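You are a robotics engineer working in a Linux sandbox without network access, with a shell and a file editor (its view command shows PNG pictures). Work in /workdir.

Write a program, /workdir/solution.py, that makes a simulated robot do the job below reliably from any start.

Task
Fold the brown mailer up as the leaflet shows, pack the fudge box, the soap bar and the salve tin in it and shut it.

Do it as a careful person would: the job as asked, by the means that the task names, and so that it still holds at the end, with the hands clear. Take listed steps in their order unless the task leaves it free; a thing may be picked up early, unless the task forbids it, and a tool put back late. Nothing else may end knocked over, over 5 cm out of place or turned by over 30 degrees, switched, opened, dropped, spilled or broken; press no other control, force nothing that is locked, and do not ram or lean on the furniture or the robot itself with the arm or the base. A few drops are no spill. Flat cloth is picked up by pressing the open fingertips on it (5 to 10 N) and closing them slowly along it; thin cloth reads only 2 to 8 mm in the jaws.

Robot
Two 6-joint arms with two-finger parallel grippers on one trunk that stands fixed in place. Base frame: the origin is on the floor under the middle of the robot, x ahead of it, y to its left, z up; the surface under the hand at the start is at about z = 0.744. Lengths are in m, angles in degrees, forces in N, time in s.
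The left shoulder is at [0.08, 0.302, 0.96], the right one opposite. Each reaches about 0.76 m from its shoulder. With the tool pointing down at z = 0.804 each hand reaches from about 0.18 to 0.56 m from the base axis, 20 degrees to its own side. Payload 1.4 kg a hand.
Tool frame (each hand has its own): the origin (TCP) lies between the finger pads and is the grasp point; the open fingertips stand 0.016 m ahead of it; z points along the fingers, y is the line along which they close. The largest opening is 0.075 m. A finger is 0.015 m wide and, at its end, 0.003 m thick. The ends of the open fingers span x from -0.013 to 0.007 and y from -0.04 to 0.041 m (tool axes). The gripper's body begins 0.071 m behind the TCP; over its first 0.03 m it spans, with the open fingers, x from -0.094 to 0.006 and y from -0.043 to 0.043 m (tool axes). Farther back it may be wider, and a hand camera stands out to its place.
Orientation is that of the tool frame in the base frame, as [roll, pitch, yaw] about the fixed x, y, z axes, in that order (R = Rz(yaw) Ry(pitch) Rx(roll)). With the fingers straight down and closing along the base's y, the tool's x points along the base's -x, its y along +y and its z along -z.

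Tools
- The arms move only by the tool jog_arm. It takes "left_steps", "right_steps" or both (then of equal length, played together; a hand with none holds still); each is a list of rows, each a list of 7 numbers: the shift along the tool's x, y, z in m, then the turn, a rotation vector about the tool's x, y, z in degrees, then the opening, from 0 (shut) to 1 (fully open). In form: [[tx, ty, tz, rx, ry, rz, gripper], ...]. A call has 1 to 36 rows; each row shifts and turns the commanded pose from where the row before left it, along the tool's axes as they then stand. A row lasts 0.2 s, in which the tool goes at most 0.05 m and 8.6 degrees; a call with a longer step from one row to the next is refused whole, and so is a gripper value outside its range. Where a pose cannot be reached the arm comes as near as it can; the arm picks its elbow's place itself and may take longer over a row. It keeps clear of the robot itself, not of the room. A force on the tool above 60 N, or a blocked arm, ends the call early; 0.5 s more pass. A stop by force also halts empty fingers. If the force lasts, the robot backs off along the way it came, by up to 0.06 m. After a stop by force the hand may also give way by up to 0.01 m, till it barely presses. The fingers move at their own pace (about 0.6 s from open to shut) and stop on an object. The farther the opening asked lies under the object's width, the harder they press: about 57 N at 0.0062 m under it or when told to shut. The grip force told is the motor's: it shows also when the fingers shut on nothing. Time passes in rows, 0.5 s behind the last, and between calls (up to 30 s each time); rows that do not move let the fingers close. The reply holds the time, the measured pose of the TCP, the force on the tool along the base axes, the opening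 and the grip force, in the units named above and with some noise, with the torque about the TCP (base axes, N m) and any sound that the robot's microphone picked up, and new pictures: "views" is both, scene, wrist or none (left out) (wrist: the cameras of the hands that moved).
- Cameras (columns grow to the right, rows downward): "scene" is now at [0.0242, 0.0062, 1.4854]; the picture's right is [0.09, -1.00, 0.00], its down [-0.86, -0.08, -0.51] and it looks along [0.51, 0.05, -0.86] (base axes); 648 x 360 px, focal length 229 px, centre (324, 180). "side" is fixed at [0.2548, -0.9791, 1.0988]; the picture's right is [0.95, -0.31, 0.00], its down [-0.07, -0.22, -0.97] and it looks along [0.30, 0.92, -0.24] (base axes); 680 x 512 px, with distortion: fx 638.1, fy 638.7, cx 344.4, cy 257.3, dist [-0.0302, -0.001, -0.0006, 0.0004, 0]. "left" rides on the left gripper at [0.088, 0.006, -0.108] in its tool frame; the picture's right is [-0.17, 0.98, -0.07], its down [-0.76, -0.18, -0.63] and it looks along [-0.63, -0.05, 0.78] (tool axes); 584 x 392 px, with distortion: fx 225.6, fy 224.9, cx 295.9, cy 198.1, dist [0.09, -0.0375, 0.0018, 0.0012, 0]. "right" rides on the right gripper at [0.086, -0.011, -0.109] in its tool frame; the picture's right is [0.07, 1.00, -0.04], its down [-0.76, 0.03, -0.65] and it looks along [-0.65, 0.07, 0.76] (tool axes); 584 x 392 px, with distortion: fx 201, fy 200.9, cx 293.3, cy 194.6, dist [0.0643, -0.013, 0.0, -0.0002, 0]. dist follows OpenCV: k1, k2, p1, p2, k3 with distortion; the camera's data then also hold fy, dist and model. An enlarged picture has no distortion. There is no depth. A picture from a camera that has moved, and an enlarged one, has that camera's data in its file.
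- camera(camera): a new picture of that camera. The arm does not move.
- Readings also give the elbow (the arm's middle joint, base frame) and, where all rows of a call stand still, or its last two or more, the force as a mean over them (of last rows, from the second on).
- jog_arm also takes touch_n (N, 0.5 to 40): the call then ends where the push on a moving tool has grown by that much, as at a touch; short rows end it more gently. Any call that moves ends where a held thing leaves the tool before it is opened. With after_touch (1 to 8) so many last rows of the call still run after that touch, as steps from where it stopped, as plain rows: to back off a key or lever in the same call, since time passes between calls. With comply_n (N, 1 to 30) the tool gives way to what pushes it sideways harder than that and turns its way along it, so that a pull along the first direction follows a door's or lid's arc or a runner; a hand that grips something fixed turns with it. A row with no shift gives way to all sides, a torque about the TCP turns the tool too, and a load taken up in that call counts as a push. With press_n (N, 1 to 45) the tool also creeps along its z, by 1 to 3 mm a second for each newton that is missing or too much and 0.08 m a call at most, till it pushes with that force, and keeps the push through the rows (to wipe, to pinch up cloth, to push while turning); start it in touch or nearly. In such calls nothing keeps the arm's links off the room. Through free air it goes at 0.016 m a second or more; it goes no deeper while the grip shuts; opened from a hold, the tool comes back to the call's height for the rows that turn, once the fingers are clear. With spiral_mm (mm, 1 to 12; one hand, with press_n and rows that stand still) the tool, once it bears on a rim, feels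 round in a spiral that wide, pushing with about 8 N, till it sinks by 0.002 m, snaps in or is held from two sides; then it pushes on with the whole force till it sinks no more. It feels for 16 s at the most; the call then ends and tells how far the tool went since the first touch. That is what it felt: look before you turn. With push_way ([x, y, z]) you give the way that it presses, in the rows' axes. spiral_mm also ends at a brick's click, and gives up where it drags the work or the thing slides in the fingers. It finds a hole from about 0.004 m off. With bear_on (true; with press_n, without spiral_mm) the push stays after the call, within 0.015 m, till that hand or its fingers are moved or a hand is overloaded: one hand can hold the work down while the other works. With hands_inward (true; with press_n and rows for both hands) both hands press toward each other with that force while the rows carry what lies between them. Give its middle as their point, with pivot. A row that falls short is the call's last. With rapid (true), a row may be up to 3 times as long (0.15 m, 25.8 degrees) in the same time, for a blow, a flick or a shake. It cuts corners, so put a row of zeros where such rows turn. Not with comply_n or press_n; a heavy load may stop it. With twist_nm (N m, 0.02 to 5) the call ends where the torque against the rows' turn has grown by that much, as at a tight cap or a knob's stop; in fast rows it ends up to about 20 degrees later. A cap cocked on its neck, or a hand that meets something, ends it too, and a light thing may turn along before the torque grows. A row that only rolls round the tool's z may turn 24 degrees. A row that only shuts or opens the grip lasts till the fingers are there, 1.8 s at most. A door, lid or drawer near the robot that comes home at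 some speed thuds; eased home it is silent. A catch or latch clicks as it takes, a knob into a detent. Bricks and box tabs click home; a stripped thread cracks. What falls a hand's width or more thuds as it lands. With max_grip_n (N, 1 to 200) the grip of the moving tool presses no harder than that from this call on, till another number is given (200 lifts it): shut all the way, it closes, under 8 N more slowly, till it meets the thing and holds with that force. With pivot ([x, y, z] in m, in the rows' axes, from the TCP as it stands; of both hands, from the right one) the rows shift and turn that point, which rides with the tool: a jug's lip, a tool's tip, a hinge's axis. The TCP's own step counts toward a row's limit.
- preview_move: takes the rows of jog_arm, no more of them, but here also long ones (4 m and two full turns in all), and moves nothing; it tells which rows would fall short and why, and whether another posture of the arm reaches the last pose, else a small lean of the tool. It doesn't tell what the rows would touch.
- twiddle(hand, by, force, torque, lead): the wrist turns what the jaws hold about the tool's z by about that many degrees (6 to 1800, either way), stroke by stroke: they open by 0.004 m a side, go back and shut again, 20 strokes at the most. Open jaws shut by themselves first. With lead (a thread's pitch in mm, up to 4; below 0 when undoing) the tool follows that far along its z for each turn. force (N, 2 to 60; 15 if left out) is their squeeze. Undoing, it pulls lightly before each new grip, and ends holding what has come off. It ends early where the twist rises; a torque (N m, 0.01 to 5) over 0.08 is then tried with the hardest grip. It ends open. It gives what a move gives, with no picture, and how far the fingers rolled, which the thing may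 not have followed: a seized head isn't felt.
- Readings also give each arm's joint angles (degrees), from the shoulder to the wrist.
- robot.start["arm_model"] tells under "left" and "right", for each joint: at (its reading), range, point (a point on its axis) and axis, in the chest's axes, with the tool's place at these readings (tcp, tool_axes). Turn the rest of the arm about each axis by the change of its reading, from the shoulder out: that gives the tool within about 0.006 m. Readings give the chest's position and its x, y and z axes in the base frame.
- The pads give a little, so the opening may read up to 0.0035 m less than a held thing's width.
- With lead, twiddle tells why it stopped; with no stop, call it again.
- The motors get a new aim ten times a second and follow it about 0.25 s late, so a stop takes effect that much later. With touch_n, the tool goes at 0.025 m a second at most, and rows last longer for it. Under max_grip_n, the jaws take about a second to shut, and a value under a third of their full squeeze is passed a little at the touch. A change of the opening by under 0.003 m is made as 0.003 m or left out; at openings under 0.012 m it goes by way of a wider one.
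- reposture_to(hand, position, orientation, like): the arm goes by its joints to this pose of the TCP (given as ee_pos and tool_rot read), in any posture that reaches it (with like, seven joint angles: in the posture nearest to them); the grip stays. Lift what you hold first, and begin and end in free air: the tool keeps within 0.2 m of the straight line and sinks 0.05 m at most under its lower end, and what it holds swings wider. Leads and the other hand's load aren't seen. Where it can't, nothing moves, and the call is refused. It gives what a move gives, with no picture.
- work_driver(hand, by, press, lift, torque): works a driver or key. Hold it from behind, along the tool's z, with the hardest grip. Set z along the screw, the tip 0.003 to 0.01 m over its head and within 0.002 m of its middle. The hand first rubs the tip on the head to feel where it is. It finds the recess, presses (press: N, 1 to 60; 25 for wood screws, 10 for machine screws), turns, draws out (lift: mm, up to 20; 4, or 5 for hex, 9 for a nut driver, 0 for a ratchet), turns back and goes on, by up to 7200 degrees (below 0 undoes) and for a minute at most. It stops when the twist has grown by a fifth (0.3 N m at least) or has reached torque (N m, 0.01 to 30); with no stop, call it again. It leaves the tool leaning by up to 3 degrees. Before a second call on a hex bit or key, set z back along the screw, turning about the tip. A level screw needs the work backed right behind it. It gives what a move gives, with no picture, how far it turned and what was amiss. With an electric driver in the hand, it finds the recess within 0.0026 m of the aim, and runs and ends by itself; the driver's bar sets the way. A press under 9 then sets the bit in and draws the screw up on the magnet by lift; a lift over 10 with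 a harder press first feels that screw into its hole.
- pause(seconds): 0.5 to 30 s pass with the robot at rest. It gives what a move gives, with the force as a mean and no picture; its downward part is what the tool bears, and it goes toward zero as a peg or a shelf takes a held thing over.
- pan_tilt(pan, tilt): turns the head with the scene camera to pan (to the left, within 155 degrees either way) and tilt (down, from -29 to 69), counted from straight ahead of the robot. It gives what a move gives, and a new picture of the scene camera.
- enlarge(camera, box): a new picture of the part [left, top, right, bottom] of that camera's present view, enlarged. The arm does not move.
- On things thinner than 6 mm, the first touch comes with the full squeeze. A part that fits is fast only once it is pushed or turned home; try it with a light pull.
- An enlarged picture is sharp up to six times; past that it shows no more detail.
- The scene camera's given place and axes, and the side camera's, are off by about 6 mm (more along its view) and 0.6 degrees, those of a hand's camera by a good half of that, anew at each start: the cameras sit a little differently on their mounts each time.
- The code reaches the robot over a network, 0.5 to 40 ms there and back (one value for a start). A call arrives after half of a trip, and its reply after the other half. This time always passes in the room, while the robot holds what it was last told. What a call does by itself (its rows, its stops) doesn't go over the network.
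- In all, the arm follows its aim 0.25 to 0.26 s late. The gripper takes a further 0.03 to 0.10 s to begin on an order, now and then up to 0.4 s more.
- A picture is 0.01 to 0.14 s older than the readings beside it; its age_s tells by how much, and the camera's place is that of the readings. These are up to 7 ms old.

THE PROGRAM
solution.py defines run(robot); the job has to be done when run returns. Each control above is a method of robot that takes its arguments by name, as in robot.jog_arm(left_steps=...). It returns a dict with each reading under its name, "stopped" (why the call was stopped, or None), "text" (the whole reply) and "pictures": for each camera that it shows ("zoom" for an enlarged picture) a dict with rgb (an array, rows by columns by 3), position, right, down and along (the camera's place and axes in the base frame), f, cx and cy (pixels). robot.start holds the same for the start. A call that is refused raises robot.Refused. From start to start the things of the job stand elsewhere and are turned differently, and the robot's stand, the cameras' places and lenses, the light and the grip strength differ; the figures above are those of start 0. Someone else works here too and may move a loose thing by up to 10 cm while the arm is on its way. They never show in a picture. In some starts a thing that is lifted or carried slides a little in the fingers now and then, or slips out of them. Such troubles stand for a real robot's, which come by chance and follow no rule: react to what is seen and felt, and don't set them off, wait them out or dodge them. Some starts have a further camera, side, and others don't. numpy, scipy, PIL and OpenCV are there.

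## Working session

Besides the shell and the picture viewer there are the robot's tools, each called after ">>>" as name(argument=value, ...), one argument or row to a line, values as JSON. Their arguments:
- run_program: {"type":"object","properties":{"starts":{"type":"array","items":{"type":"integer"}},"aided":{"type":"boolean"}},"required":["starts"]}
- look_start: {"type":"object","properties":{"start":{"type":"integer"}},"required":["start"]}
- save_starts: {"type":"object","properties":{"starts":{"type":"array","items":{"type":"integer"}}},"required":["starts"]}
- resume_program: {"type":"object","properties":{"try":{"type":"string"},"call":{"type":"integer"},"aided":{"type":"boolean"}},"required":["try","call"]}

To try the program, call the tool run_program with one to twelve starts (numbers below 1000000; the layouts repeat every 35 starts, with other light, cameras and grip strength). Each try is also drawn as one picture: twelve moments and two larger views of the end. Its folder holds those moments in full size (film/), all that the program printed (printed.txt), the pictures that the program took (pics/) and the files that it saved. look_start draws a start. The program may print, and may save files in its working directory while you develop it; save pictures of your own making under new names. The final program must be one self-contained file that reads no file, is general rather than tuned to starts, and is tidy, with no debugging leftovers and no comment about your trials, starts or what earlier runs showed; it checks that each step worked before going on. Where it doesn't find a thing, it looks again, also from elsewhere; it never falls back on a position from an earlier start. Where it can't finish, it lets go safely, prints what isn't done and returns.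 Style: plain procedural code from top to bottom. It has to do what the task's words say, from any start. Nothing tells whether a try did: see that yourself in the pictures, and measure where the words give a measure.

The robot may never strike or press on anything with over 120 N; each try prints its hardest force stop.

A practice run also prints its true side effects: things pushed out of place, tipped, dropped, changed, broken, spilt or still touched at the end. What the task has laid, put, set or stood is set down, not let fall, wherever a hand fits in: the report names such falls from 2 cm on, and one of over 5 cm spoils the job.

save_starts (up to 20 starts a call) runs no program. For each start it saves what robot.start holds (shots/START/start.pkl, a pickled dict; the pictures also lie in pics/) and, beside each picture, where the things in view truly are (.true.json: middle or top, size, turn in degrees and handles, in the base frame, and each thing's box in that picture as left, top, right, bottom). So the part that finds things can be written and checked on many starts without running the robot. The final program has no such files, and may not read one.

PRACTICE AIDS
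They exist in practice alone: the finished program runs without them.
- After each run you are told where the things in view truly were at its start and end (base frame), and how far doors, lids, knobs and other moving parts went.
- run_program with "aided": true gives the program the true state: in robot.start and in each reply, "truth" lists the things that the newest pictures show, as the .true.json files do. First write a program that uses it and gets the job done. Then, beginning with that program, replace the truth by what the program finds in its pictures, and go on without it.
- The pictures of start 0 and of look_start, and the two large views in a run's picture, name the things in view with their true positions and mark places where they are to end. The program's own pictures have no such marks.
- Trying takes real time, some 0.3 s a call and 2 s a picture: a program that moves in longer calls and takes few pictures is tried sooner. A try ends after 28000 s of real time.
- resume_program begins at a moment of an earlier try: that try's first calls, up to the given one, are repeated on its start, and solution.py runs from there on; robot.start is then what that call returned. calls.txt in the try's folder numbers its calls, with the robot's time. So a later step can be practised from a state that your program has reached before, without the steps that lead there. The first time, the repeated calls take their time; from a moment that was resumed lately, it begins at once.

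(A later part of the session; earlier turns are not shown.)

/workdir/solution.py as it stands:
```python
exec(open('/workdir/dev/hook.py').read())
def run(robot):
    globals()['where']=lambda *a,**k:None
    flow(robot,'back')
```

```bash
cd /workdir && cat src/e_walls.py
```

```text
# ---------------------------------------------------------------- folding

CREASE = 1.15   # the moment that folds a crease, N m for each metre of it


def way(x, y, z):
    """A direction in the mailer's frame, as one in the room."""
    return state['mailer'][:3, :3] @ (x, y, z)


def leaning(across, along, camera):
    """Tool axes: the fingers point down, but by so many degrees toward the mailer's x and y."""
    return axes(way(sin(across), cos(across) * sin(along), -cos(across) * cos(along)), x=way(*camera, 0))


def crease_frame(name, along):
    """A frame on a crease of the floor: x points along the flat flap, away from the floor, and z up."""
    panel = PANELS[name]
    return state['mailer'] @ pose(panel['crease'] + np.abs(panel['axis']) * along / 1000, axes(Z, y=-panel['axis']))


def polar(radius, angle, behind=0.0):
    """In a crease's frame, the point so far out on a flap that is folded by the angle, and so far behind it."""
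    return np.array([radius * cos(angle) + behind * sin(angle), 0, radius * sin(angle) - behind * cos(angle)])


def backed(T, far):
    """A tool pose, drawn back along the fingers by so many mm."""
    return T @ pose(mm(0, 0, -far))


def press_on(hand, T, newtons, gap=0, floor=85):
    """Hold the mailer down with the fingertips."""
    travel({hand: backed(T, floor / -T[2, 2])}, floor=floor, gap=gap)
    move({hand: [stop(backed(T, 12)), stop(backed(T, 3)), stop(T), stop(T, force=4 * T[:3, 2]),
                 stop(T, force=3 * T[:3, 2] - 4 * Z), stop(T, force=-newtons * Z)]}, speed=0.15)


def let_go(*hands):
    """Hands stop pressing, draw back and stand by."""
    aims = {hand: state[hand]['aim'] for hand in hands}
    move({hand: [dict(aim, force=0.15 * aim['force']), stop(aim['pose']), stop(backed(aim['pose'], 90))]
          for hand, aim in aims.items()}, speed=0.15)
    stand_by(*hands)


def work(hand, path, **options):
    """One hand goes through its stops while the other, which holds the mailer, braces against its push."""
    hold = state[OTHER[hand]]['aim']
    return move({hand: path, OTHER[hand]: [dict(hold, force=hold['force'] * Z - 0.75 * s['force'] * (1, 1, 0))
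                                           for s in path]}, **options)


def felt(hand):
    """Where the working part of a hand is, with the links bent by the force that it exerts."""
    aim, q = state[hand]['aim'], true_angles(hand, tool_pose(hand))
    frames = links(hand, q)
    bent = FLEX * np.degrees(torques(hand, frames, carry(frames[-1], aim['part']), aim['force']) / STIFFNESS)
    return carry(state[hand]['base'] @ links(hand, q - bent)[-1], aim['part'])


def lag(hand):
    """The way from where the working part of a hand is to where it should be."""
    return carry(state[hand]['aim']['pose'], state[hand]['aim']['part']) - felt(hand)


def steer(hand, path, size):
    """Work along a path a few stops at a time, and each time push by as much more as the hand lags."""
    extra = np.zeros(3)
    for i in range(0, len(path), size):
        work(hand, [dict(s, force=s['force'] + extra) for s in path[i:i + size]])
        extra = np.clip(extra + 110 * lag(hand), -4, 4)


def pad(R, toward, gap):
    """The end of the pad of that finger which lies toward a direction."""
    return TIP + mm(0, np.sign(R[:, 1] @ toward) * gap / 2, 0)


def pushed_to(hand, frame):
    """The angle of a flap that the hand is pushing, and how many mm from its crease."""
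    x, _, z = carry(inverse(frame), felt(hand))
    return np.degrees(np.arctan2(z, x)), 1000 * np.hypot(x, z)


def lift_flap(hand, flap, top, tool):
    """Start a flat flap's fold: a fingertip is pushed against its cut edge and takes it along by friction."""
    frame, length = flap['frame'], flap['reach'](0)
    need = 1000 * flap['moment'] / length
    push = 2.5 + 2 * need

    def touch(place, force=(0, 0, 0), angle=0):
        R = tool(angle)
        part = pad(R, frame[:3, 0], 75)
        return stop(tool_at(carry(frame, mm(*place)), R, part), 75, frame[:3, :3] @ force, part)

    def arc(angle, along, across, tilt):
        return touch(polar(length, angle, 1.5), polar(-along, angle, -across), tilt)

    above = touch((length + 16, 0, 50))
    travel({hand: above['pose']}, floor=50, gap=75)
    for _ in range(4):
        move({hand: [above] + [touch((length + 16, 0, z)) for z in (12, 5, 1, -3, -6)]}, speed=0.1)
        work(hand, [touch((length + 16 - 6 * f, 0, -1.5), (-f, 0, -4)) for f in (1, 2)]
             + [touch((length, 0, -1.5), (-f, 0, -5)) for f in np.linspace(3, push, 5)]
             + [arc(a, push, need * a / 9, a) for a in (0, 5)])
        aim, reached, radius = 5, 0, pushed_to(hand, frame)[1]
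        while reached < top - 5 and aim < top + 35 and radius > length - 15:
            steps = np.arange(1.25 * (top - reached), 0, -7)[::-1]
            work(hand, [arc(aim + a, push, need, reached + 0.7 * a) for a in steps], wait=0.6)
            aim, (reached, radius) = aim + steps[-1], pushed_to(hand, frame)
            where(hand, f'{aim:.0f} {reached:.0f}')
        if radius > length - 15 and reached < top + 30:
            work(hand, [arc(aim - u * (aim - 0.6 * reached), push * (1 - u), need * (1 - u), top) for u in (0.25, 0.5, 0.75, 1)]
                 + [touch(polar(length, 0.6 * reached, 1.5) + (15, 0, 0), angle=top)])
            return True
        work(hand, [stop(raised(tool_pose(hand), 40))])
    return False


def push_flap(flap, angle, load=1.0, clear=0.0):
    """The stop at which shut fingers, reaching behind a flap's edge, hold it folded by the angle."""
    frame, depth, R = flap['frame'], flap['depth'], flap['tool'](angle)
    tilt = np.degrees(np.arctan2(-R[:, 2] @ frame[:3, 0], -R[2, 2]))
    up = depth if angle + tilt < 98 else 0
    part = pad(R, -frame[:3, 0], 4 + 0.3 * up) - mm(0, 0, up)
    radius = flap['reach'](angle) - depth + up
    need = load * 1000 * flap['moment'] / radius
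    slant = max(85 - angle - tilt, np.interp(angle, (95, 120, 145, 165), (0, 22, 22, 3)))
    return dict(stop(tool_at(carry(frame, mm(*polar(radius, angle, 1.5) + clear * X)), R, part), 0,
                frame[:3, :3] @ polar(-need * sin(slant) / cos(slant), angle, -need), part), folds={flap['name']: angle})


def scoop_flap(hand, flap, top, now=12):
    """Shut fingers go down beside a flap that stands off the table, get under its edge and push it over."""
    low = max(np.degrees((flap['depth'] + 1.5) / flap['reach'](0)), now - 15)
    beside = push_flap(flap, low, 0, 14)
    move({hand: [stop(raised(beside['pose'], 38))]})
    set_gap(hand, 0)
    move({hand: [stop(raised(beside['pose'], 8)), beside, beside, push_flap(flap, low, 0)]})
    work(hand, [push_flap(flap, a, np.clip((a - now + 12) / 30, 0, 1)) for a in np.arange(top, low, -6)[::-1]])


def crush_wall(hand, wall, top):
    """Press a wall down to an angle and keep it there a while, so that it springs back no farther than upright."""
    load, kept = 2.4, 0
    work(hand, [push_flap(wall, a, np.interp(a, (134, 150), (1.1, load))) for a in np.linspace(136, top, 6)])
    for _ in range(20):
        short = top - pushed_to(hand, wall['frame'])[0]
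        load, kept = np.clip(load + np.clip(0.15 * short, -1, 0.6), 1.5, 8.5), kept + (short < 2.5)
        if kept <= 5:
            work(hand, [push_flap(wall, top, load)], wait=0.4)
            call('camera',camera='scene'); print(f"{top - short:.0f}/{true_folds()[wall['name']]:.0f}@{load:.1f},{pushed_to(hand, wall['frame'])[1]:.0f}", end=' ')
    some('front','back','lid','tuck')
    work(hand, [push_flap({**wall, 'reach': lambda a: wall['reach'](top)}, a, np.interp(a, (90, 135, 160), (0, 0.6, 2)))
                for a in range(top - 5, 62, -5)])


def fold_front_wall():
    for _ in range(5):
        now = state['folds']['front wall']
        wall = {'name': 'front wall', 'frame': crease_frame('front wall', 20), 'moment': 0.25, 'depth': 14,
                'reach': lambda a: 64.6, 'tool': lambda a: leaning(0, np.interp(a, (90, 150), (30, 15)), (-1, 0))}
        press_on('left', tool_at(on(10, 30, 3), leaning(0, -45, (-1, 0))), 26)
        travel({'right': tool_at(on(20, -120, 70), wall['tool'](0))}, floor=60)
        if now > 11 or lift_flap('right', wall, 42, lambda a: leaning(0, np.clip(a, 6, 30), (-1, 0))):
            some('front wall')
            scoop_flap('right', wall, 130, max(now, 12))
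            crush_wall('right', wall, 156)
        let_go(*HANDS)
        observe({'front wall': 91, 'left front ear': -29, 'right front ear': -29})
        if state['folds']['front wall'] > 84:
            return
    require(False, 'the front wall does not stay up')


def raise_back_wall():
    """Flat fingers get under the tuck flap, bring the lid and the back wall up by it, and slide down to the wall."""
    frame = crease_frame('back wall', 0)
    x, _, z = 1000 * carry(inverse(frame) @ panel_poses(state['mailer'], state['folds'])['tuck'], mm(0, 296.7, 1.5))
    edge, now = np.hypot(x, z), state['folds']['back wall']
    track = ((0, edge + 20), (1, edge - 8), (4, edge - 14), (9, edge - 24), (14, edge - 36), (20, edge - 43),
             (32, edge - 38), (90, edge - 38), (110, 160), (122, 110), (133, 54))
    wall = {'name': 'back wall', 'frame': frame, 'moment': 0.24, 'depth': 0, 'reach': lambda a: np.interp(a, *zip(*track)),
            'tool': lambda a: leaning(np.interp(a, (0, 40, 100, 135), (15, 35, 35, 8)),
                                      -np.interp(a, (1, 10, 30, 128, 150), (48, 58, 58, 22, 15)), (-1, 0))}
    angles = [a for a in (1, 4, 9, 14, *range(20, 99, 6), *range(103, 134, 3)) if a > now - 14]
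    first = push_flap(wall, angles[0], 0, 28)
    travel({'left': pose(way(0, 0.002 * max(0, now - 10), 0.04)) @ first['pose']}, floor=45)
    set_gap('left', 0)
    work('left', [first, first] + [push_flap(wall, a, np.clip((a - now) / 40, 0, 1)) for a in angles])
    crush_wall('left', wall, 153)


def fold_back_wall():
    for _ in range(6):
        if astray(wall_place()) > 2.5:
            shift_mailer('right', wall_place())
        folds = state['folds']
        if 4 * folds['back wall'] + 3 * folds['lid'] + folds['tuck'] < 14:
            press_on('right', tool_at(on(10, 150, 3), leaning(5, 40, (-1, 0))), 26, floor=90)
            lift_flap('left', {'frame': crease_frame('tuck', 0), 'reach': lambda a: 58.1, 'moment': 0.25}, 42,
                      lambda a: leaning(0, -np.clip(a, 6, 30), (-1, 0)))
            lift_off(*HANDS)
            stand_by(*HANDS)
            observe({'tuck': 20})
        press_on('right', tool_at(on(209, -15, 3), leaning(4, 23, (-0.18, -1))), 30, gap=38, floor=90)
        raise_back_wall()
        let_go(*HANDS)
        observe({'back wall': 88, 'left back ear': -20, 'right back ear': -20, 'lid': 0})
        if state['folds']['back wall'] > 84:
            return
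    require(False, 'the back wall does not stay up')


def shift_mailer(hand, goal):
    """Take the mailer by its standing front wall and slide it to a pose."""
    grip = panel_poses(np.eye(4), state['folds'])['front wall'] @ tool_at(mm(25, -103, 1.5), axes(Y, x=-X))
    travel({hand: backed(state['mailer'] @ grip, 50)}, floor=90, gap=30)
    move({hand: [stop(state['mailer'] @ grip)]}, speed=0.1)
    set_gap(hand, 0, max_grip_n=15)
    move({hand: [stop(between(state['mailer'], goal, u) @ grip) for u in np.linspace(0.2, 1, 5)]}, speed=0.1, spin=30)
    set_gap(hand, 30, max_grip_n=200)
    move({hand: [stop(backed(goal @ grip, 50))]}, speed=0.1)
    state['mailer'] = goal
    stand_by(hand)
    observe({})


def behind(name, spot, angle, newtons, R, clear=0):
    """The stop at which shut fingertips, behind a spot of a flap, hold it folded by the angle."""
    P = panel_poses(state['mailer'], {**state['folds'], name: angle})[name]
    return dict(stop(tool_at(carry(P, mm(*spot, -3 - clear)), R), 0, newtons * P[:3, 2]), folds={name: angle})


def from_side(hand, forward, lean, roll):
    """Tool axes that lean out to the hand's side of the mailer, swung toward its front and rolled about the fingers."""
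    out = way(ACROSS[hand] * cos(forward), -sin(forward), 0)
    z = -out * sin(lean) - Z * cos(lean)
    return turn(z, ACROSS[hand] * roll) @ axes(z, x=out)


def fold_ear(hand, end, top):
    s, name = ACROSS[hand], f'{hand} {end} ear'
    spot, now = (s * 140, ALONG[end] * 74), state['folds'].get(name, 0)
    stances = {'front': ((-20, 60, -3), (55, 46, 45), (64, 57, 3)), 'back': ((8, 16, 47), (55, 55, 52), (90, 87, 97))}[end]

    def at(angle, newtons=0.0, clear=0):
        return behind(name, spot, angle, newtons, from_side(hand, *[np.interp(angle, (-45, 45, 140), v) for v in stances]), clear)

    first, last = at(now, clear=27), at(55)
    outside = pose(way(s * 0.045, 0, 0.01))
    travel({hand: pose(way(s * 0.04, 0, 0.04)) @ first['pose']}, floor=65, gap=0)
    work(hand, [stop(pose(way(s * 0.02, 0, 0.01)) @ first['pose']), first]
         + [at(a, 1.7 * min(1, (a - now) / 40)) for a in np.linspace(now, top, 18)], wait=4)
    some(hand + ' ' + end, 't wall', 'k wall')
    work(hand, [at(a) for a in np.linspace(top - 10, 55, 7)]
         + [stop(outside @ last['pose']), stop(raised(outside @ last['pose'], 50))])
```

```bash
cd /workdir && cat src/f_sides.py src/h_lid.py; cat dev/hook.py
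```

```text
def slide(hand, goal):
    """The hand that grips the front wall brings the mailer to a pose, and bears down on it there."""
    path = [stop(state[hand]['aim']['pose'])]
    if astray(goal) > 0.6:
        path += [stop(between(state['mailer'], goal, u) @ inverse(state['mailer']) @ path[0]['pose']) for u in (0.5, 1, 1)]
        state['mailer'] = goal
    move({hand: path + [dict(path[-1], force=-24 * Z)]}, speed=0.1, spin=30)
    observe({'front wall': 91})


def hold_front(hand):
    """Grip the front wall near one end, and hold it upright."""
    s = ACROSS[hand]
    upright = tool_at(on(s * 55, -58.5, 40), leaning(-s * 32, -1, (s, 0)))
    grip = pose(way(0, -0.05 * cos(state['folds']['front wall']), 0)) @ upright
    travel({hand: backed(grip, 55)}, floor=85, gap=30)
    move({hand: [stop(backed(grip, 8)), stop(grip), stop(upright, 12)]}, speed=0.1, max_grip_n=40)
    set_gap(hand, 0)
    slide(hand, box_place())


def release(hand):
    grip = state[hand]['aim']['pose']
    move({hand: [stop(grip)]})
    set_gap(hand, 30, max_grip_n=200)
    move({hand: [stop(backed(grip, 20)), stop(backed(grip, 70))]}, speed=0.15)
    stand_by(*HANDS)


def right_back_wall(hand):
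    """Nudge the back wall upright, by a wing of the lid."""
    s, R, now = ACROSS[hand], from_side(hand, 0, 55, 0), state['folds']['back wall']

    def at(angle, x=131):
        wing = panel_poses(state['mailer'], {**state['folds'], 'back wall': angle})['lid']
        return stop(tool_at(carry(wing, mm(s * x, 186, -6)), R))

    travel({hand: at(now - 11, 175)['pose']}, gap=0)
    work(hand, [at(a) for a in (now - 11, now - 2, 83, 85, 86.5, 87.5, 87.5, 87.5, 81)] + [at(79, 175)], speed=0.08)


def raise_side(hand):
    s, name = ACROSS[hand], hand + ' outer wall'
    lift_flap(hand, {'frame': crease_frame(hand + ' wall top', -31), 'reach': lambda a: 72.7, 'moment': 0.17}, 45,
              lambda a: leaning(-s * np.clip(a, 6, 25), np.interp(a, (3, 45), (4, 20)), (0, -1)))
    some(hand)
    scoop_flap(hand, {'name': name, 'frame': crease_frame(name, -3), 'moment': 0.15, 'depth': 16,
                      'reach': lambda a: np.interp(a, (8, 26, 70, 100), (133, 121, 124, 128)),
                      'tool': lambda a: leaning(-s * np.interp(a, (50, 100), (27, 20)), 31, (0, -1))}, 100)
    some(hand, 'k wall')


def side_stop(hand, point, tilt, gap, force=(0, 0, 0), back=0):
    """The stop that puts the inner fingertip on a point, given in the frame of the side's floor crease."""
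    frame, R = crease_frame(hand + ' outer wall', -3), leaning(-ACROSS[hand] * tilt, 31, (0, -1))
    part = pad(R, -frame[:3, 0], gap + back)
    return stop(tool_at(carry(frame, mm(*point)), R, part), gap, frame[:3, :3] @ force, part)


def roll_side(hand):
    """One finger rolls the inner wall over the ears and down, while the other keeps the outer wall up."""
    path = []
    for fold in [*range(34, 131, 6), *range(134, 167, 4)]:
        point = polar(65, 90) + polar(6.9, np.interp(fold, (30, 130), (100, 155))) + polar(47, 90 + fold, 1.5)
        pull = np.interp(fold, (80, 125, 160), (0, 0.6, 0))
        path.append(side_stop(hand, point, np.interp(fold, (30, 90), (20, 0)),
                              np.interp(fold, (40, 75, 110, 130), (0, 66, 66, 6 - point[0])),
                              np.interp(fold, (20, 45), (1.5, 2.6)) * polar(pull, 90 + fold, -1),
                              np.interp(fold, (70, 110), (5, 0))))
    work(hand, path + [side_stop(hand, (-19, 0, 21), -a, 26 + a / 2, (3, 0, 0)) for a in (3, 7, 10)], wait=0.2)
    look(hand)
    work(hand, [side_stop(hand, (-5, 0, 23), -10, 0, (1, 0, 0))], wait=0.8, max_grip_n=40)
    look(hand)


def latch_side(hand):
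    """Pinch the double wall and rock the hand, which drives the tabs into their slots; then press them home."""
    before = state['clicks']
    for _ in range(3):
        work(hand, [side_stop(hand, (-4, 0, 25), -a, 0, (a / 3, 0, -min(a, 8))) for a in (5, 0, 0, 3, 6, 9, 12, 14, 16)],
             wait=1)
        look(hand)
        if state['clicks'] > before:
            break
        work(hand, [side_stop(hand, (-8, 0, 23), -a, 12 + a * 0.7, (2, 0, 0)) for a in (16, 8, 0)])
    free = side_stop(hand, (-20, 0, 25), 0, 34)
    work(hand, [side_stop(hand, (-12, 0, 25), -14, 30), free, stop(backed(free['pose'], 65)),
                side_stop(hand, (-6, 0, 80), 0, 0)] + [side_stop(hand, (-6, 0, z), 0, 0) for z in (78, 76, 73)]
         + [side_stop(hand, (-6, 0, 69), 0, 0, (0, 0, -f)) for f in (3, 9, 15, 21)], speed=0.12, wait=1.2, max_grip_n=200)
    look(hand)
    work(hand, [side_stop(hand, (-6, 0, 69), 0, 0), stop(backed(side_stop(hand, (-6, 0, 69), 0, 0)['pose'], 40))])
    require(state['clicks'] > before, f'the tabs of the {hand} wall did not click home')


# ---------------------------------------------------------------- shutting

def fold_wing(hand, top=160):
    """One finger brings the wing round, the other backs the lid, and they squeeze the crease till it stays."""
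    s, name, R = ACROSS[hand], hand + ' wing', from_side(hand, 0, 60, 0)

    def at(angle, load=1.0, clear=0):
        load = load * min(1, angle / 18)
        folds = {'lid': state['folds']['lid'] + 12 * load * max(0, cos(angle)), name: angle}
        poses = panel_poses(state['mailer'], {**state['folds'], **folds})
        point = carry(poses[name], mm(s * 126, 182, -clear))
        gap = 1000 * carry(inverse(poses['lid']), point)[2] + np.interp(angle, (0, 60, 100, 130), (0, 20, 14, 0))
        force = 3.1 * load * (poses[name][:3, 2] - way(0, 1, 0) * max(0, -cos(angle)))
        part = pad(R, way(0, -1, 0), max(gap, 0) + np.interp(angle, (10, 110), (8, 0)))
        return dict(stop(tool_at(point, R, part), max(gap, 0), force, part), folds=folds)

    outside = pose(way(s * 0.045, 0, 0.015))
    travel({hand: outside @ at(0, 0, 25)['pose']}, gap=0)
    work(hand, [at(0, 0, 25)] + [at(a) for a in np.linspace(0, 60, 11)]); look(hand)
    work(hand, [at(a) for a in np.linspace(66, 108, 8)]); look(hand)
    work(hand, [at(a) for a in np.linspace(114, top, 8)], wait=4); look(hand)
    work(hand, [at(a, np.interp(a, (90, top), (0, 0.6))) for a in np.linspace(top - 10, 55, 9)]
         + [stop(outside @ at(55, 0)['pose'])])


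def tuck_stop(hand, lid, tuck, load=1.0, clear=0):
    """The stop at which shut fingers, on the tuck flap's edge or face, hold the lid and the flap at their angles."""
    s, folds = ACROSS[hand], {'lid': lid, 'tuck': tuck}
    poses = panel_poses(state['mailer'], {**state['folds'], **folds})
    R = leaning(0, np.interp(lid + tuck, (100, 170), (84, 50)), (s, 0))
    up = 20 if lid + tuck < 96 else 0
    part = pad(R, -Z, np.interp(lid + tuck, (110, 170), (4, 0)) + 0.3 * up) - mm(0, 0, up)
    point = carry(poses['tuck'], mm(-s * 0, 276.7 + up, 0)) + mm(0, 0, clear)
    levers = [np.cross(way(1, 0, 0), point - carry(poses[name], PANELS[name]['crease'])) for name in folds]
    moments = (0.2 * np.clip(lid / 18, 0, 1), 0.23 * np.clip((tuck - state['folds']['tuck']) / 18, 0, 1))
    force = load * np.linalg.lstsq(levers, moments, rcond=None)[0]
    return dict(stop(tool_at(point, R, part), 0, force, part), folds=folds)


def hold_side(hand):
    s = ACROSS[hand]
    press_on(hand, tool_at(on(s * 95, 0, 68.5), leaning(-s * 33, 5, (0, -1))), 18, floor=45)


def bend_tuck(hand):
    """Level fingers press on the edge of the upright tuck flap, which bends it and leaves the lid standing."""
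    lid, tuck = state['folds']['lid'], state['folds']['tuck']
    travel({hand: tuck_stop(hand, lid, tuck, 0, 35)['pose']}, floor=150, gap=0)
    work(hand, [tuck_stop(hand, lid, tuck, 0, c) for c in (15, 7, 2)]
         + [tuck_stop(hand, np.interp(a, (60, 110), (lid, 8)), a, 0.8) for a in np.arange(tuck, 113, 4)], wait=2)
    look2(hand)
    work(hand, [tuck_stop(hand, a / 20, a, (a - 50) / 120) for a in range(100, 49, -10)] + [tuck_stop(hand, 0, 50, 0, 35)])


def cage_stop(hand, lid, tuck, loads=(1, 1), wider=0.0, clear=0):
    """The stop at which one fingertip on the tuck flap and one behind the lid hold both at their angles."""
    s, folds = ACROSS[hand], {'lid': lid, 'tuck': tuck}
    poses = panel_poses(state['mailer'], {**state['folds'], **folds})
    R = leaning(-s * 40, np.interp(lid, (20, 65), (0, 28)), (s, 0))
    point = carry(poses['tuck'], mm(s * 10, 274, -clear))
    gap = 1000 * carry(inverse(poses['lid']), point)[2] / abs(R[:, 1] @ poses['lid'][:3, 2]) + wider
    on_tuck = loads[0] * 0.12 / 0.0354
    on_lid = loads[1] * max(0, 0.26 * min(1, lid / 18) - on_tuck * (0.0354 + 0.1146 * cos(tuck))) / 0.085
    part = pad(R, way(0, -1, 0), gap) + mm(6, 0, 0)
    force = on_tuck * poses['tuck'][:3, 2] + on_lid * poses['lid'][:3, 2]
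    return dict(stop(tool_at(point, R, part), gap, force, part), folds=folds)


def tuck_in(hand):
    lid, tuck = state['folds']['lid'], state['folds']['tuck']
    first = cage_stop(hand, lid, tuck, (0, 0), 14)
    travel({hand: raised(first['pose'], 35)}, floor=150, gap=first['gap'])
    steer(hand, [dict(first, pose=raised(first['pose'], 8))]
          + [cage_stop(hand, lid + u * (16 - lid), tuck + u * (112 - tuck), (u, u * u), 14 * (1 - u * u)) for u in np.linspace(0, 1, 9)]
          + [cage_stop(hand, a, 112) for a in (*range(20, 57, 4), 59, 62, 64, 66, 68)], 5)
    last = state[hand]['aim']
    R = last['pose'][:3, :3]
    spot = carry(inverse(panel_poses(state['mailer'], {**state['folds'], 'lid': 68})['lid']) @ last['pose'],
                 pad(R, way(0, 1, 0), last['gap']) + mm(6, 0, 0))

    def pressing(angle, gap, newtons):
        P = panel_poses(state['mailer'], {**state['folds'], 'lid': angle})['lid']
        R = leaning(-ACROSS[hand] * 40, np.interp(angle, (68, 88), (28, 0)), (ACROSS[hand], 0))
        part = pad(R, way(0, 1, 0), gap) + mm(6, 0, 0)
        return dict(stop(tool_at(carry(P, spot), R, part), gap, newtons * P[:3, 2], part), folds={'lid': angle, 'tuck': 100})

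    work(hand, [pressing(68, g, 3) for g in (48, 54, 60)]); look2(hand)
    work(hand, [pressing(a, 60, 3) for a in range(70, 91, 2)] + [pressing(90, 60, f) for f in (6, 9, 12)], wait=5); look2(hand)
    work(hand, [pressing(90, 60, 2), pressing(85, 60, 0), pressing(60, 60, 0)], wait=2); look2(hand)
# dev harness: exec'd by the dev solution.py
import glob,pickle,time,os,traceback
for _f in sorted(glob.glob('/workdir/src/*.py')): exec(compile(open(_f).read(),_f,'exec'))
np.set_printoptions(precision=4,suppress=True,linewidth=170,legacy='1.25')
DEV={'n':0,'truth':{},'t0':time.time()}
_call=call
def short(n): return n.replace('brown mailer ','').replace('brown mailer','floor').replace('lid wing','wing').replace('tuck flap','tuck')
def call(name,**kw):
    r=_call(name,**kw); DEV['n']+=1; DEV['last']=r
    DEV['truth'].update({short(t['name']):t for t in r.get('truth') or []})
    if name in('jog_arm','pause'):
        odd=[l for l in r['text'].split('\n') if not l.startswith(('t:','left_','right_','chest','head','left joints','right joints'))]
        if odd or r['stopped']: print(DEV['n'],'NOTE',str(odd)[:230],r['stopped'])
    return r
def true_folds(): return {k:v['now'] for k,v in DEV['truth'].items() if 'now' in v}
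def abbr(d): return ' '.join(''.join(w[0] for w in k.split())+f'={v:.0f}' for k,v in d.items() if abs(v)>0.9)
def truth(tag=''):
    call('camera',camera='scene'); b=DEV['truth'].get('floor')
    print(DEV['n'],tag,f"t={state['reply']['t']:.0f}",(b['centre'],b['yaw'],b['tilt']) if b else '',abbr(true_folds()))
def where(hand,tag=''):
    a=state[hand]['aim']; T=tool_pose(hand); Mi=inverse(state['mailer']); r=state['reply']
    p=carry(Mi@T,a['part'])*1000
    print(DEV['n'],tag,hand,'at',np.round(p,1),'err',np.round(p-carry(Mi@a['pose'],a['part'])*1000,1),'F',np.round(-Mi[:3,:3]@r.get(hand+'_mean force',r[hand+'_force']),1),'gap',round(opening(hand)*1000,1),'q',np.round(true_angles(hand,T)))
def side(point=(0,0,40),radius=0.16,cam='side'):
    pic=DEV['cams'].get(cam) if cam=='side' else state['scene']
    if pic is None: return
    P=carry(state['mailer'],mm(*point)); C=camera_pose(pic); size=np.array(pic['rgb'].shape[1::-1])
    half=size*np.clip(pic['f']*radius/carry(inverse(C),P)[2]/size[1],1/12,1/2); m=np.clip(pixels(pic,C,P),half,size-half)
    return call('enlarge',camera=cam,box=[int(round(v)) for v in (*(m-half),*(m+half))])
def save(tag):
    pickle.dump(({k:v for k,v in state.items() if k!='robot'},DEV),open(f"S_{tag}.pkl",'wb')); print('SAVED',tag,'at call',DEV['n'],f"t={state['reply']['t']:.0f} real={time.time()-DEV['t0']:.0f}")
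def load(robot):
    """find the saved state that this resume starts from"""
    s=robot.start
    for f in sorted(glob.glob('/workdir/runs/*/S_*.pkl'),reverse=True):
        a,b=pickle.load(open(f,'rb')); r=a['reply']
        if abs(r['t']-s['t'])<0.3 and all(np.abs(np.array(r[h+'_ee_pos'])-s[h+'_ee_pos']).max()<0.001 for h in HANDS):
            state.clear(); state.update(carrying=False,clicks=0,goods={}); state.update(a,robot=robot); DEV.update(b,t0=time.time()); print('resumed',f); return
    raise SystemExit('no saved state for t=%s'%s['t'])
def begin(robot):
    DEV['cams']=robot.start['pictures']; take_over(robot)
def mark(tag):
    call('pause',seconds=0.5); save(tag)
_lb=locate_blank
def locate_blank():
    _lb(); M=state['mailer']; print(DEV['n'],'blank',np.round(M[:2,3]*1000),round(heading(M[:,0]),1),end=' | ')
_fa=fit_arm
def fit_arm(hand,s):
    a=_fa(hand,s); e=np.array([np.concatenate(offset(true_pose(hand,q,a),c@inverse(m@a['mount']))) for q,m,c in s]); print(hand,len(s),'rms',np.round(e.std(0)[:3]*1000,1)); return a
_mv=move
def move(paths,*a,**k):
    r=_mv(paths,*a,**k)
    if DEV.get('trace'):
        for h in paths:
            if DEV['trace'] in (1,h): where(h)
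    return r
def eye(hand,part,radius=0.012):
    pic=DEV['cams'][hand]; mount=DEV.setdefault('mount'+hand,None)
    if mount is None:
        pic=call('camera',camera=hand)['pictures'][hand]; mount=DEV['mount'+hand]=inverse(read_pose(hand))@camera_pose(pic)
    size=np.array(pic['rgb'].shape[1::-1]); half=size*np.clip(pic['f']*radius/carry(inverse(mount),part)[2]/size[1],1/16,1/2); m=np.clip(pixels(pic,mount,part),half,size-half)
    return call('enlarge',camera=hand,box=[int(round(v)) for v in (*(m-half),*(m+half))])
def true_place():
    """mailer pose from the true middles of the flat panels (truth frame)"""
    call('camera',camera='scene'); T=DEV['truth']; fo=true_folds(); P=panel_poses(np.eye(4),fo); seen=[short(t['name']) for t in DEV['last']['truth']]
    a=[];b=[]
    for n in seen:
        if n in PANELS:
            o=PANELS[n]['outline']; c=(o.min(0)+o.max(0))/2
            a.append(carry(P[n],c)); b.append(T[n]['centre'])
    a=np.array(a);b=np.array(b); A=a-a.mean(0);B=b-b.mean(0); yaw=np.degrees(np.arctan2((A[:,0]*B[:,1]-A[:,1]*B[:,0]).sum(),(A[:,:2]*B[:,:2]).sum()))
    R=turn(Z,yaw); return pose(b.mean(0)-R@a.mean(0),R)
def cheat():
    T=true_place()
    if 'world' not in DEV: DEV['world']=state['mailer']@inverse(T)
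    M=DEV['world']@T; M[2,3]=state['table']; d=inverse(state['mailer'])@M; state['mailer']=M; state['folds']={**dict.fromkeys(PANELS,0.0),**true_folds()}
    print(DEV['n'],f"t={state['reply']['t']:.0f} cheat: moved",np.round(d[:2,3]*1000,1),round(heading(d[:,0]),1),abbr(state['folds']))
def some(*keys):
    if 'side' in DEV['cams']: call('camera',camera='side')
    call('camera',camera='scene'); f=true_folds(); print('    ',' '.join(''.join(w[0] for w in k.split())+f'={v:.0f}' for k,v in f.items() if any(q in k for q in keys)))
def look(h): where(h); side((ACROSS[h]*90,0,80),0.14); some(h,'t wall','k wall','lid')
def look2(h): where(h); side((0,0,110),0.17); some('lid','tuck','wing','k wall')
def wrapf(name,after):
    f=globals()[name]
    def g(*a,**k):
        r=f(*a,**k); after(r,*a,**k); return r
    globals()[name]=g
def _item(it): return None if it is None else (it['name'],np.round(it['pose'][:2,3]*1000),round(heading(it['pose'][:,0])),np.round(it['size']*1000),round(it['doubt'],1))
def now(): return f"{DEV['n']} t={state['reply']['t']:.0f}"
wrapf('see_item',lambda r,*a,**k: print(now(),'see',a[0],_item(r)))
wrapf('pick_up',lambda r,*a,**k: print(now(),'pick',a[0],r and (r[0],round(opening(r[0])*1000,1))))
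wrapf('set_down',lambda r,*a,**k: print(now(),'set',r,np.round(a[1][:2,3]*1000)))
wrapf('plan_push',lambda r,*a,**k: print(now(),'push',r and (r[0],np.round(state['expected'][:2,3]*1000),round(heading(state['expected'][:,0]),1))))
def observe(expected):
    import inspect
    tag=inspect.stack()[1].function; prior=(state['mailer'].copy(),dict(state['folds'])); print(tag,end=' ')
    if 'side' in DEV['cams']: call('camera',camera='side')
    cheat(); seen=[short(t['name']) for t in DEV['last'].get('truth') or []]; state['scene']=DEV['last']['pictures']['scene']; pic,cam=close_up(on(0,30,60),0.22)
    pickle.dump(dict(tag=tag,pic=pic,cam=cam,prior=prior,expected=expected,mailer=state['mailer'],folds=state['folds'],seen=seen,
        state={k:v for k,v in state.items() if k not in('robot','inside','room')}),open(f"V_{DEV['n']:03d}_{tag}.pkl",'wb'))
def quiet():
    for n in ('look','look2','where','some'): globals()[n]=lambda *a,**k:None
def F(n): return state['folds'].get(n,0)
def s_cal(): park(); survey(); calibrate('left'); calibrate('right'); chart_table()
def s_clear(): clear_table()
def s_laid(): lay_square(); observe({})
def s_front(): fold_front_wall()
def s_back(): fold_back_wall()
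def s_B(): shift_mailer('right',box_place()@pose(axes=turn(Z,20)))
def s_ears():
    for h in ('right','left'):
        hold_front(OTHER[h]); fold_ear(h,'front',142); stand_by(h); observe({h+' front ear':85})
        if h=='right' and look_up('room',on(240,0,0))<0.2: slide('left',box_place(0.38,-98))
        fold_ear(h,'back',152); stand_by(h); observe({h+' back ear':88,'back wall':75})
        if h=='right': release(OTHER[h]); observe({})
    right_back_wall('left'); stand_by('left'); observe({})
def sidew(h): raise_side(h); roll_side(h); latch_side(h); release(OTHER[h]); observe({h+' outer wall':90,h+' wall top':85,h+' inner wall':95})
def s_one(): sidew('left')
def s_box(): hold_front('left'); sidew('right')
def s_wings():
    for h in ('right','left'): hold_front(OTHER[h]); fold_wing(h); release(OTHER[h]); observe({h+' wing':94})
def s_bent(): hold_side('left'); bend_tuck('right'); stand_by('right'); observe({'tuck':63})
def s_shut(): tuck_in('right'); let_go(*HANDS); observe({'lid':90,'tuck':90})
STAGES='cal clear laid front back B ears one box wings bent shut'.split()
import builtins
def tolog():
    def p(*a,**k):
        with open('log.txt','a') as f: builtins.print(*a,**k,file=f)
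        if a and a[0]=='FAILED': builtins.print(*a,**k)
    globals()['print']=p
def flow(robot,a='cal',b='shut'):
    tolog()
    begin(robot) if a=='cal' else load(robot)
    try:
        for s in STAGES[STAGES.index(a):STAGES.index(b)+1]: globals()['s_'+s](); mark(s)
    except Exception as e: print('FAILED',s,repr(e),[f'{f.name}:{f.lineno}' for f in traceback.extract_tb(e.__traceback__)][1:])
def load2(robot,f):
    a,b=pickle.load(open('/workdir/runs/'+f+'.pkl','rb')); state.clear(); state.update(a,robot=robot); DEV.update(b,t0=time.time()); call('pause',seconds=0.5)
    for h in HANDS: settle(h)
```

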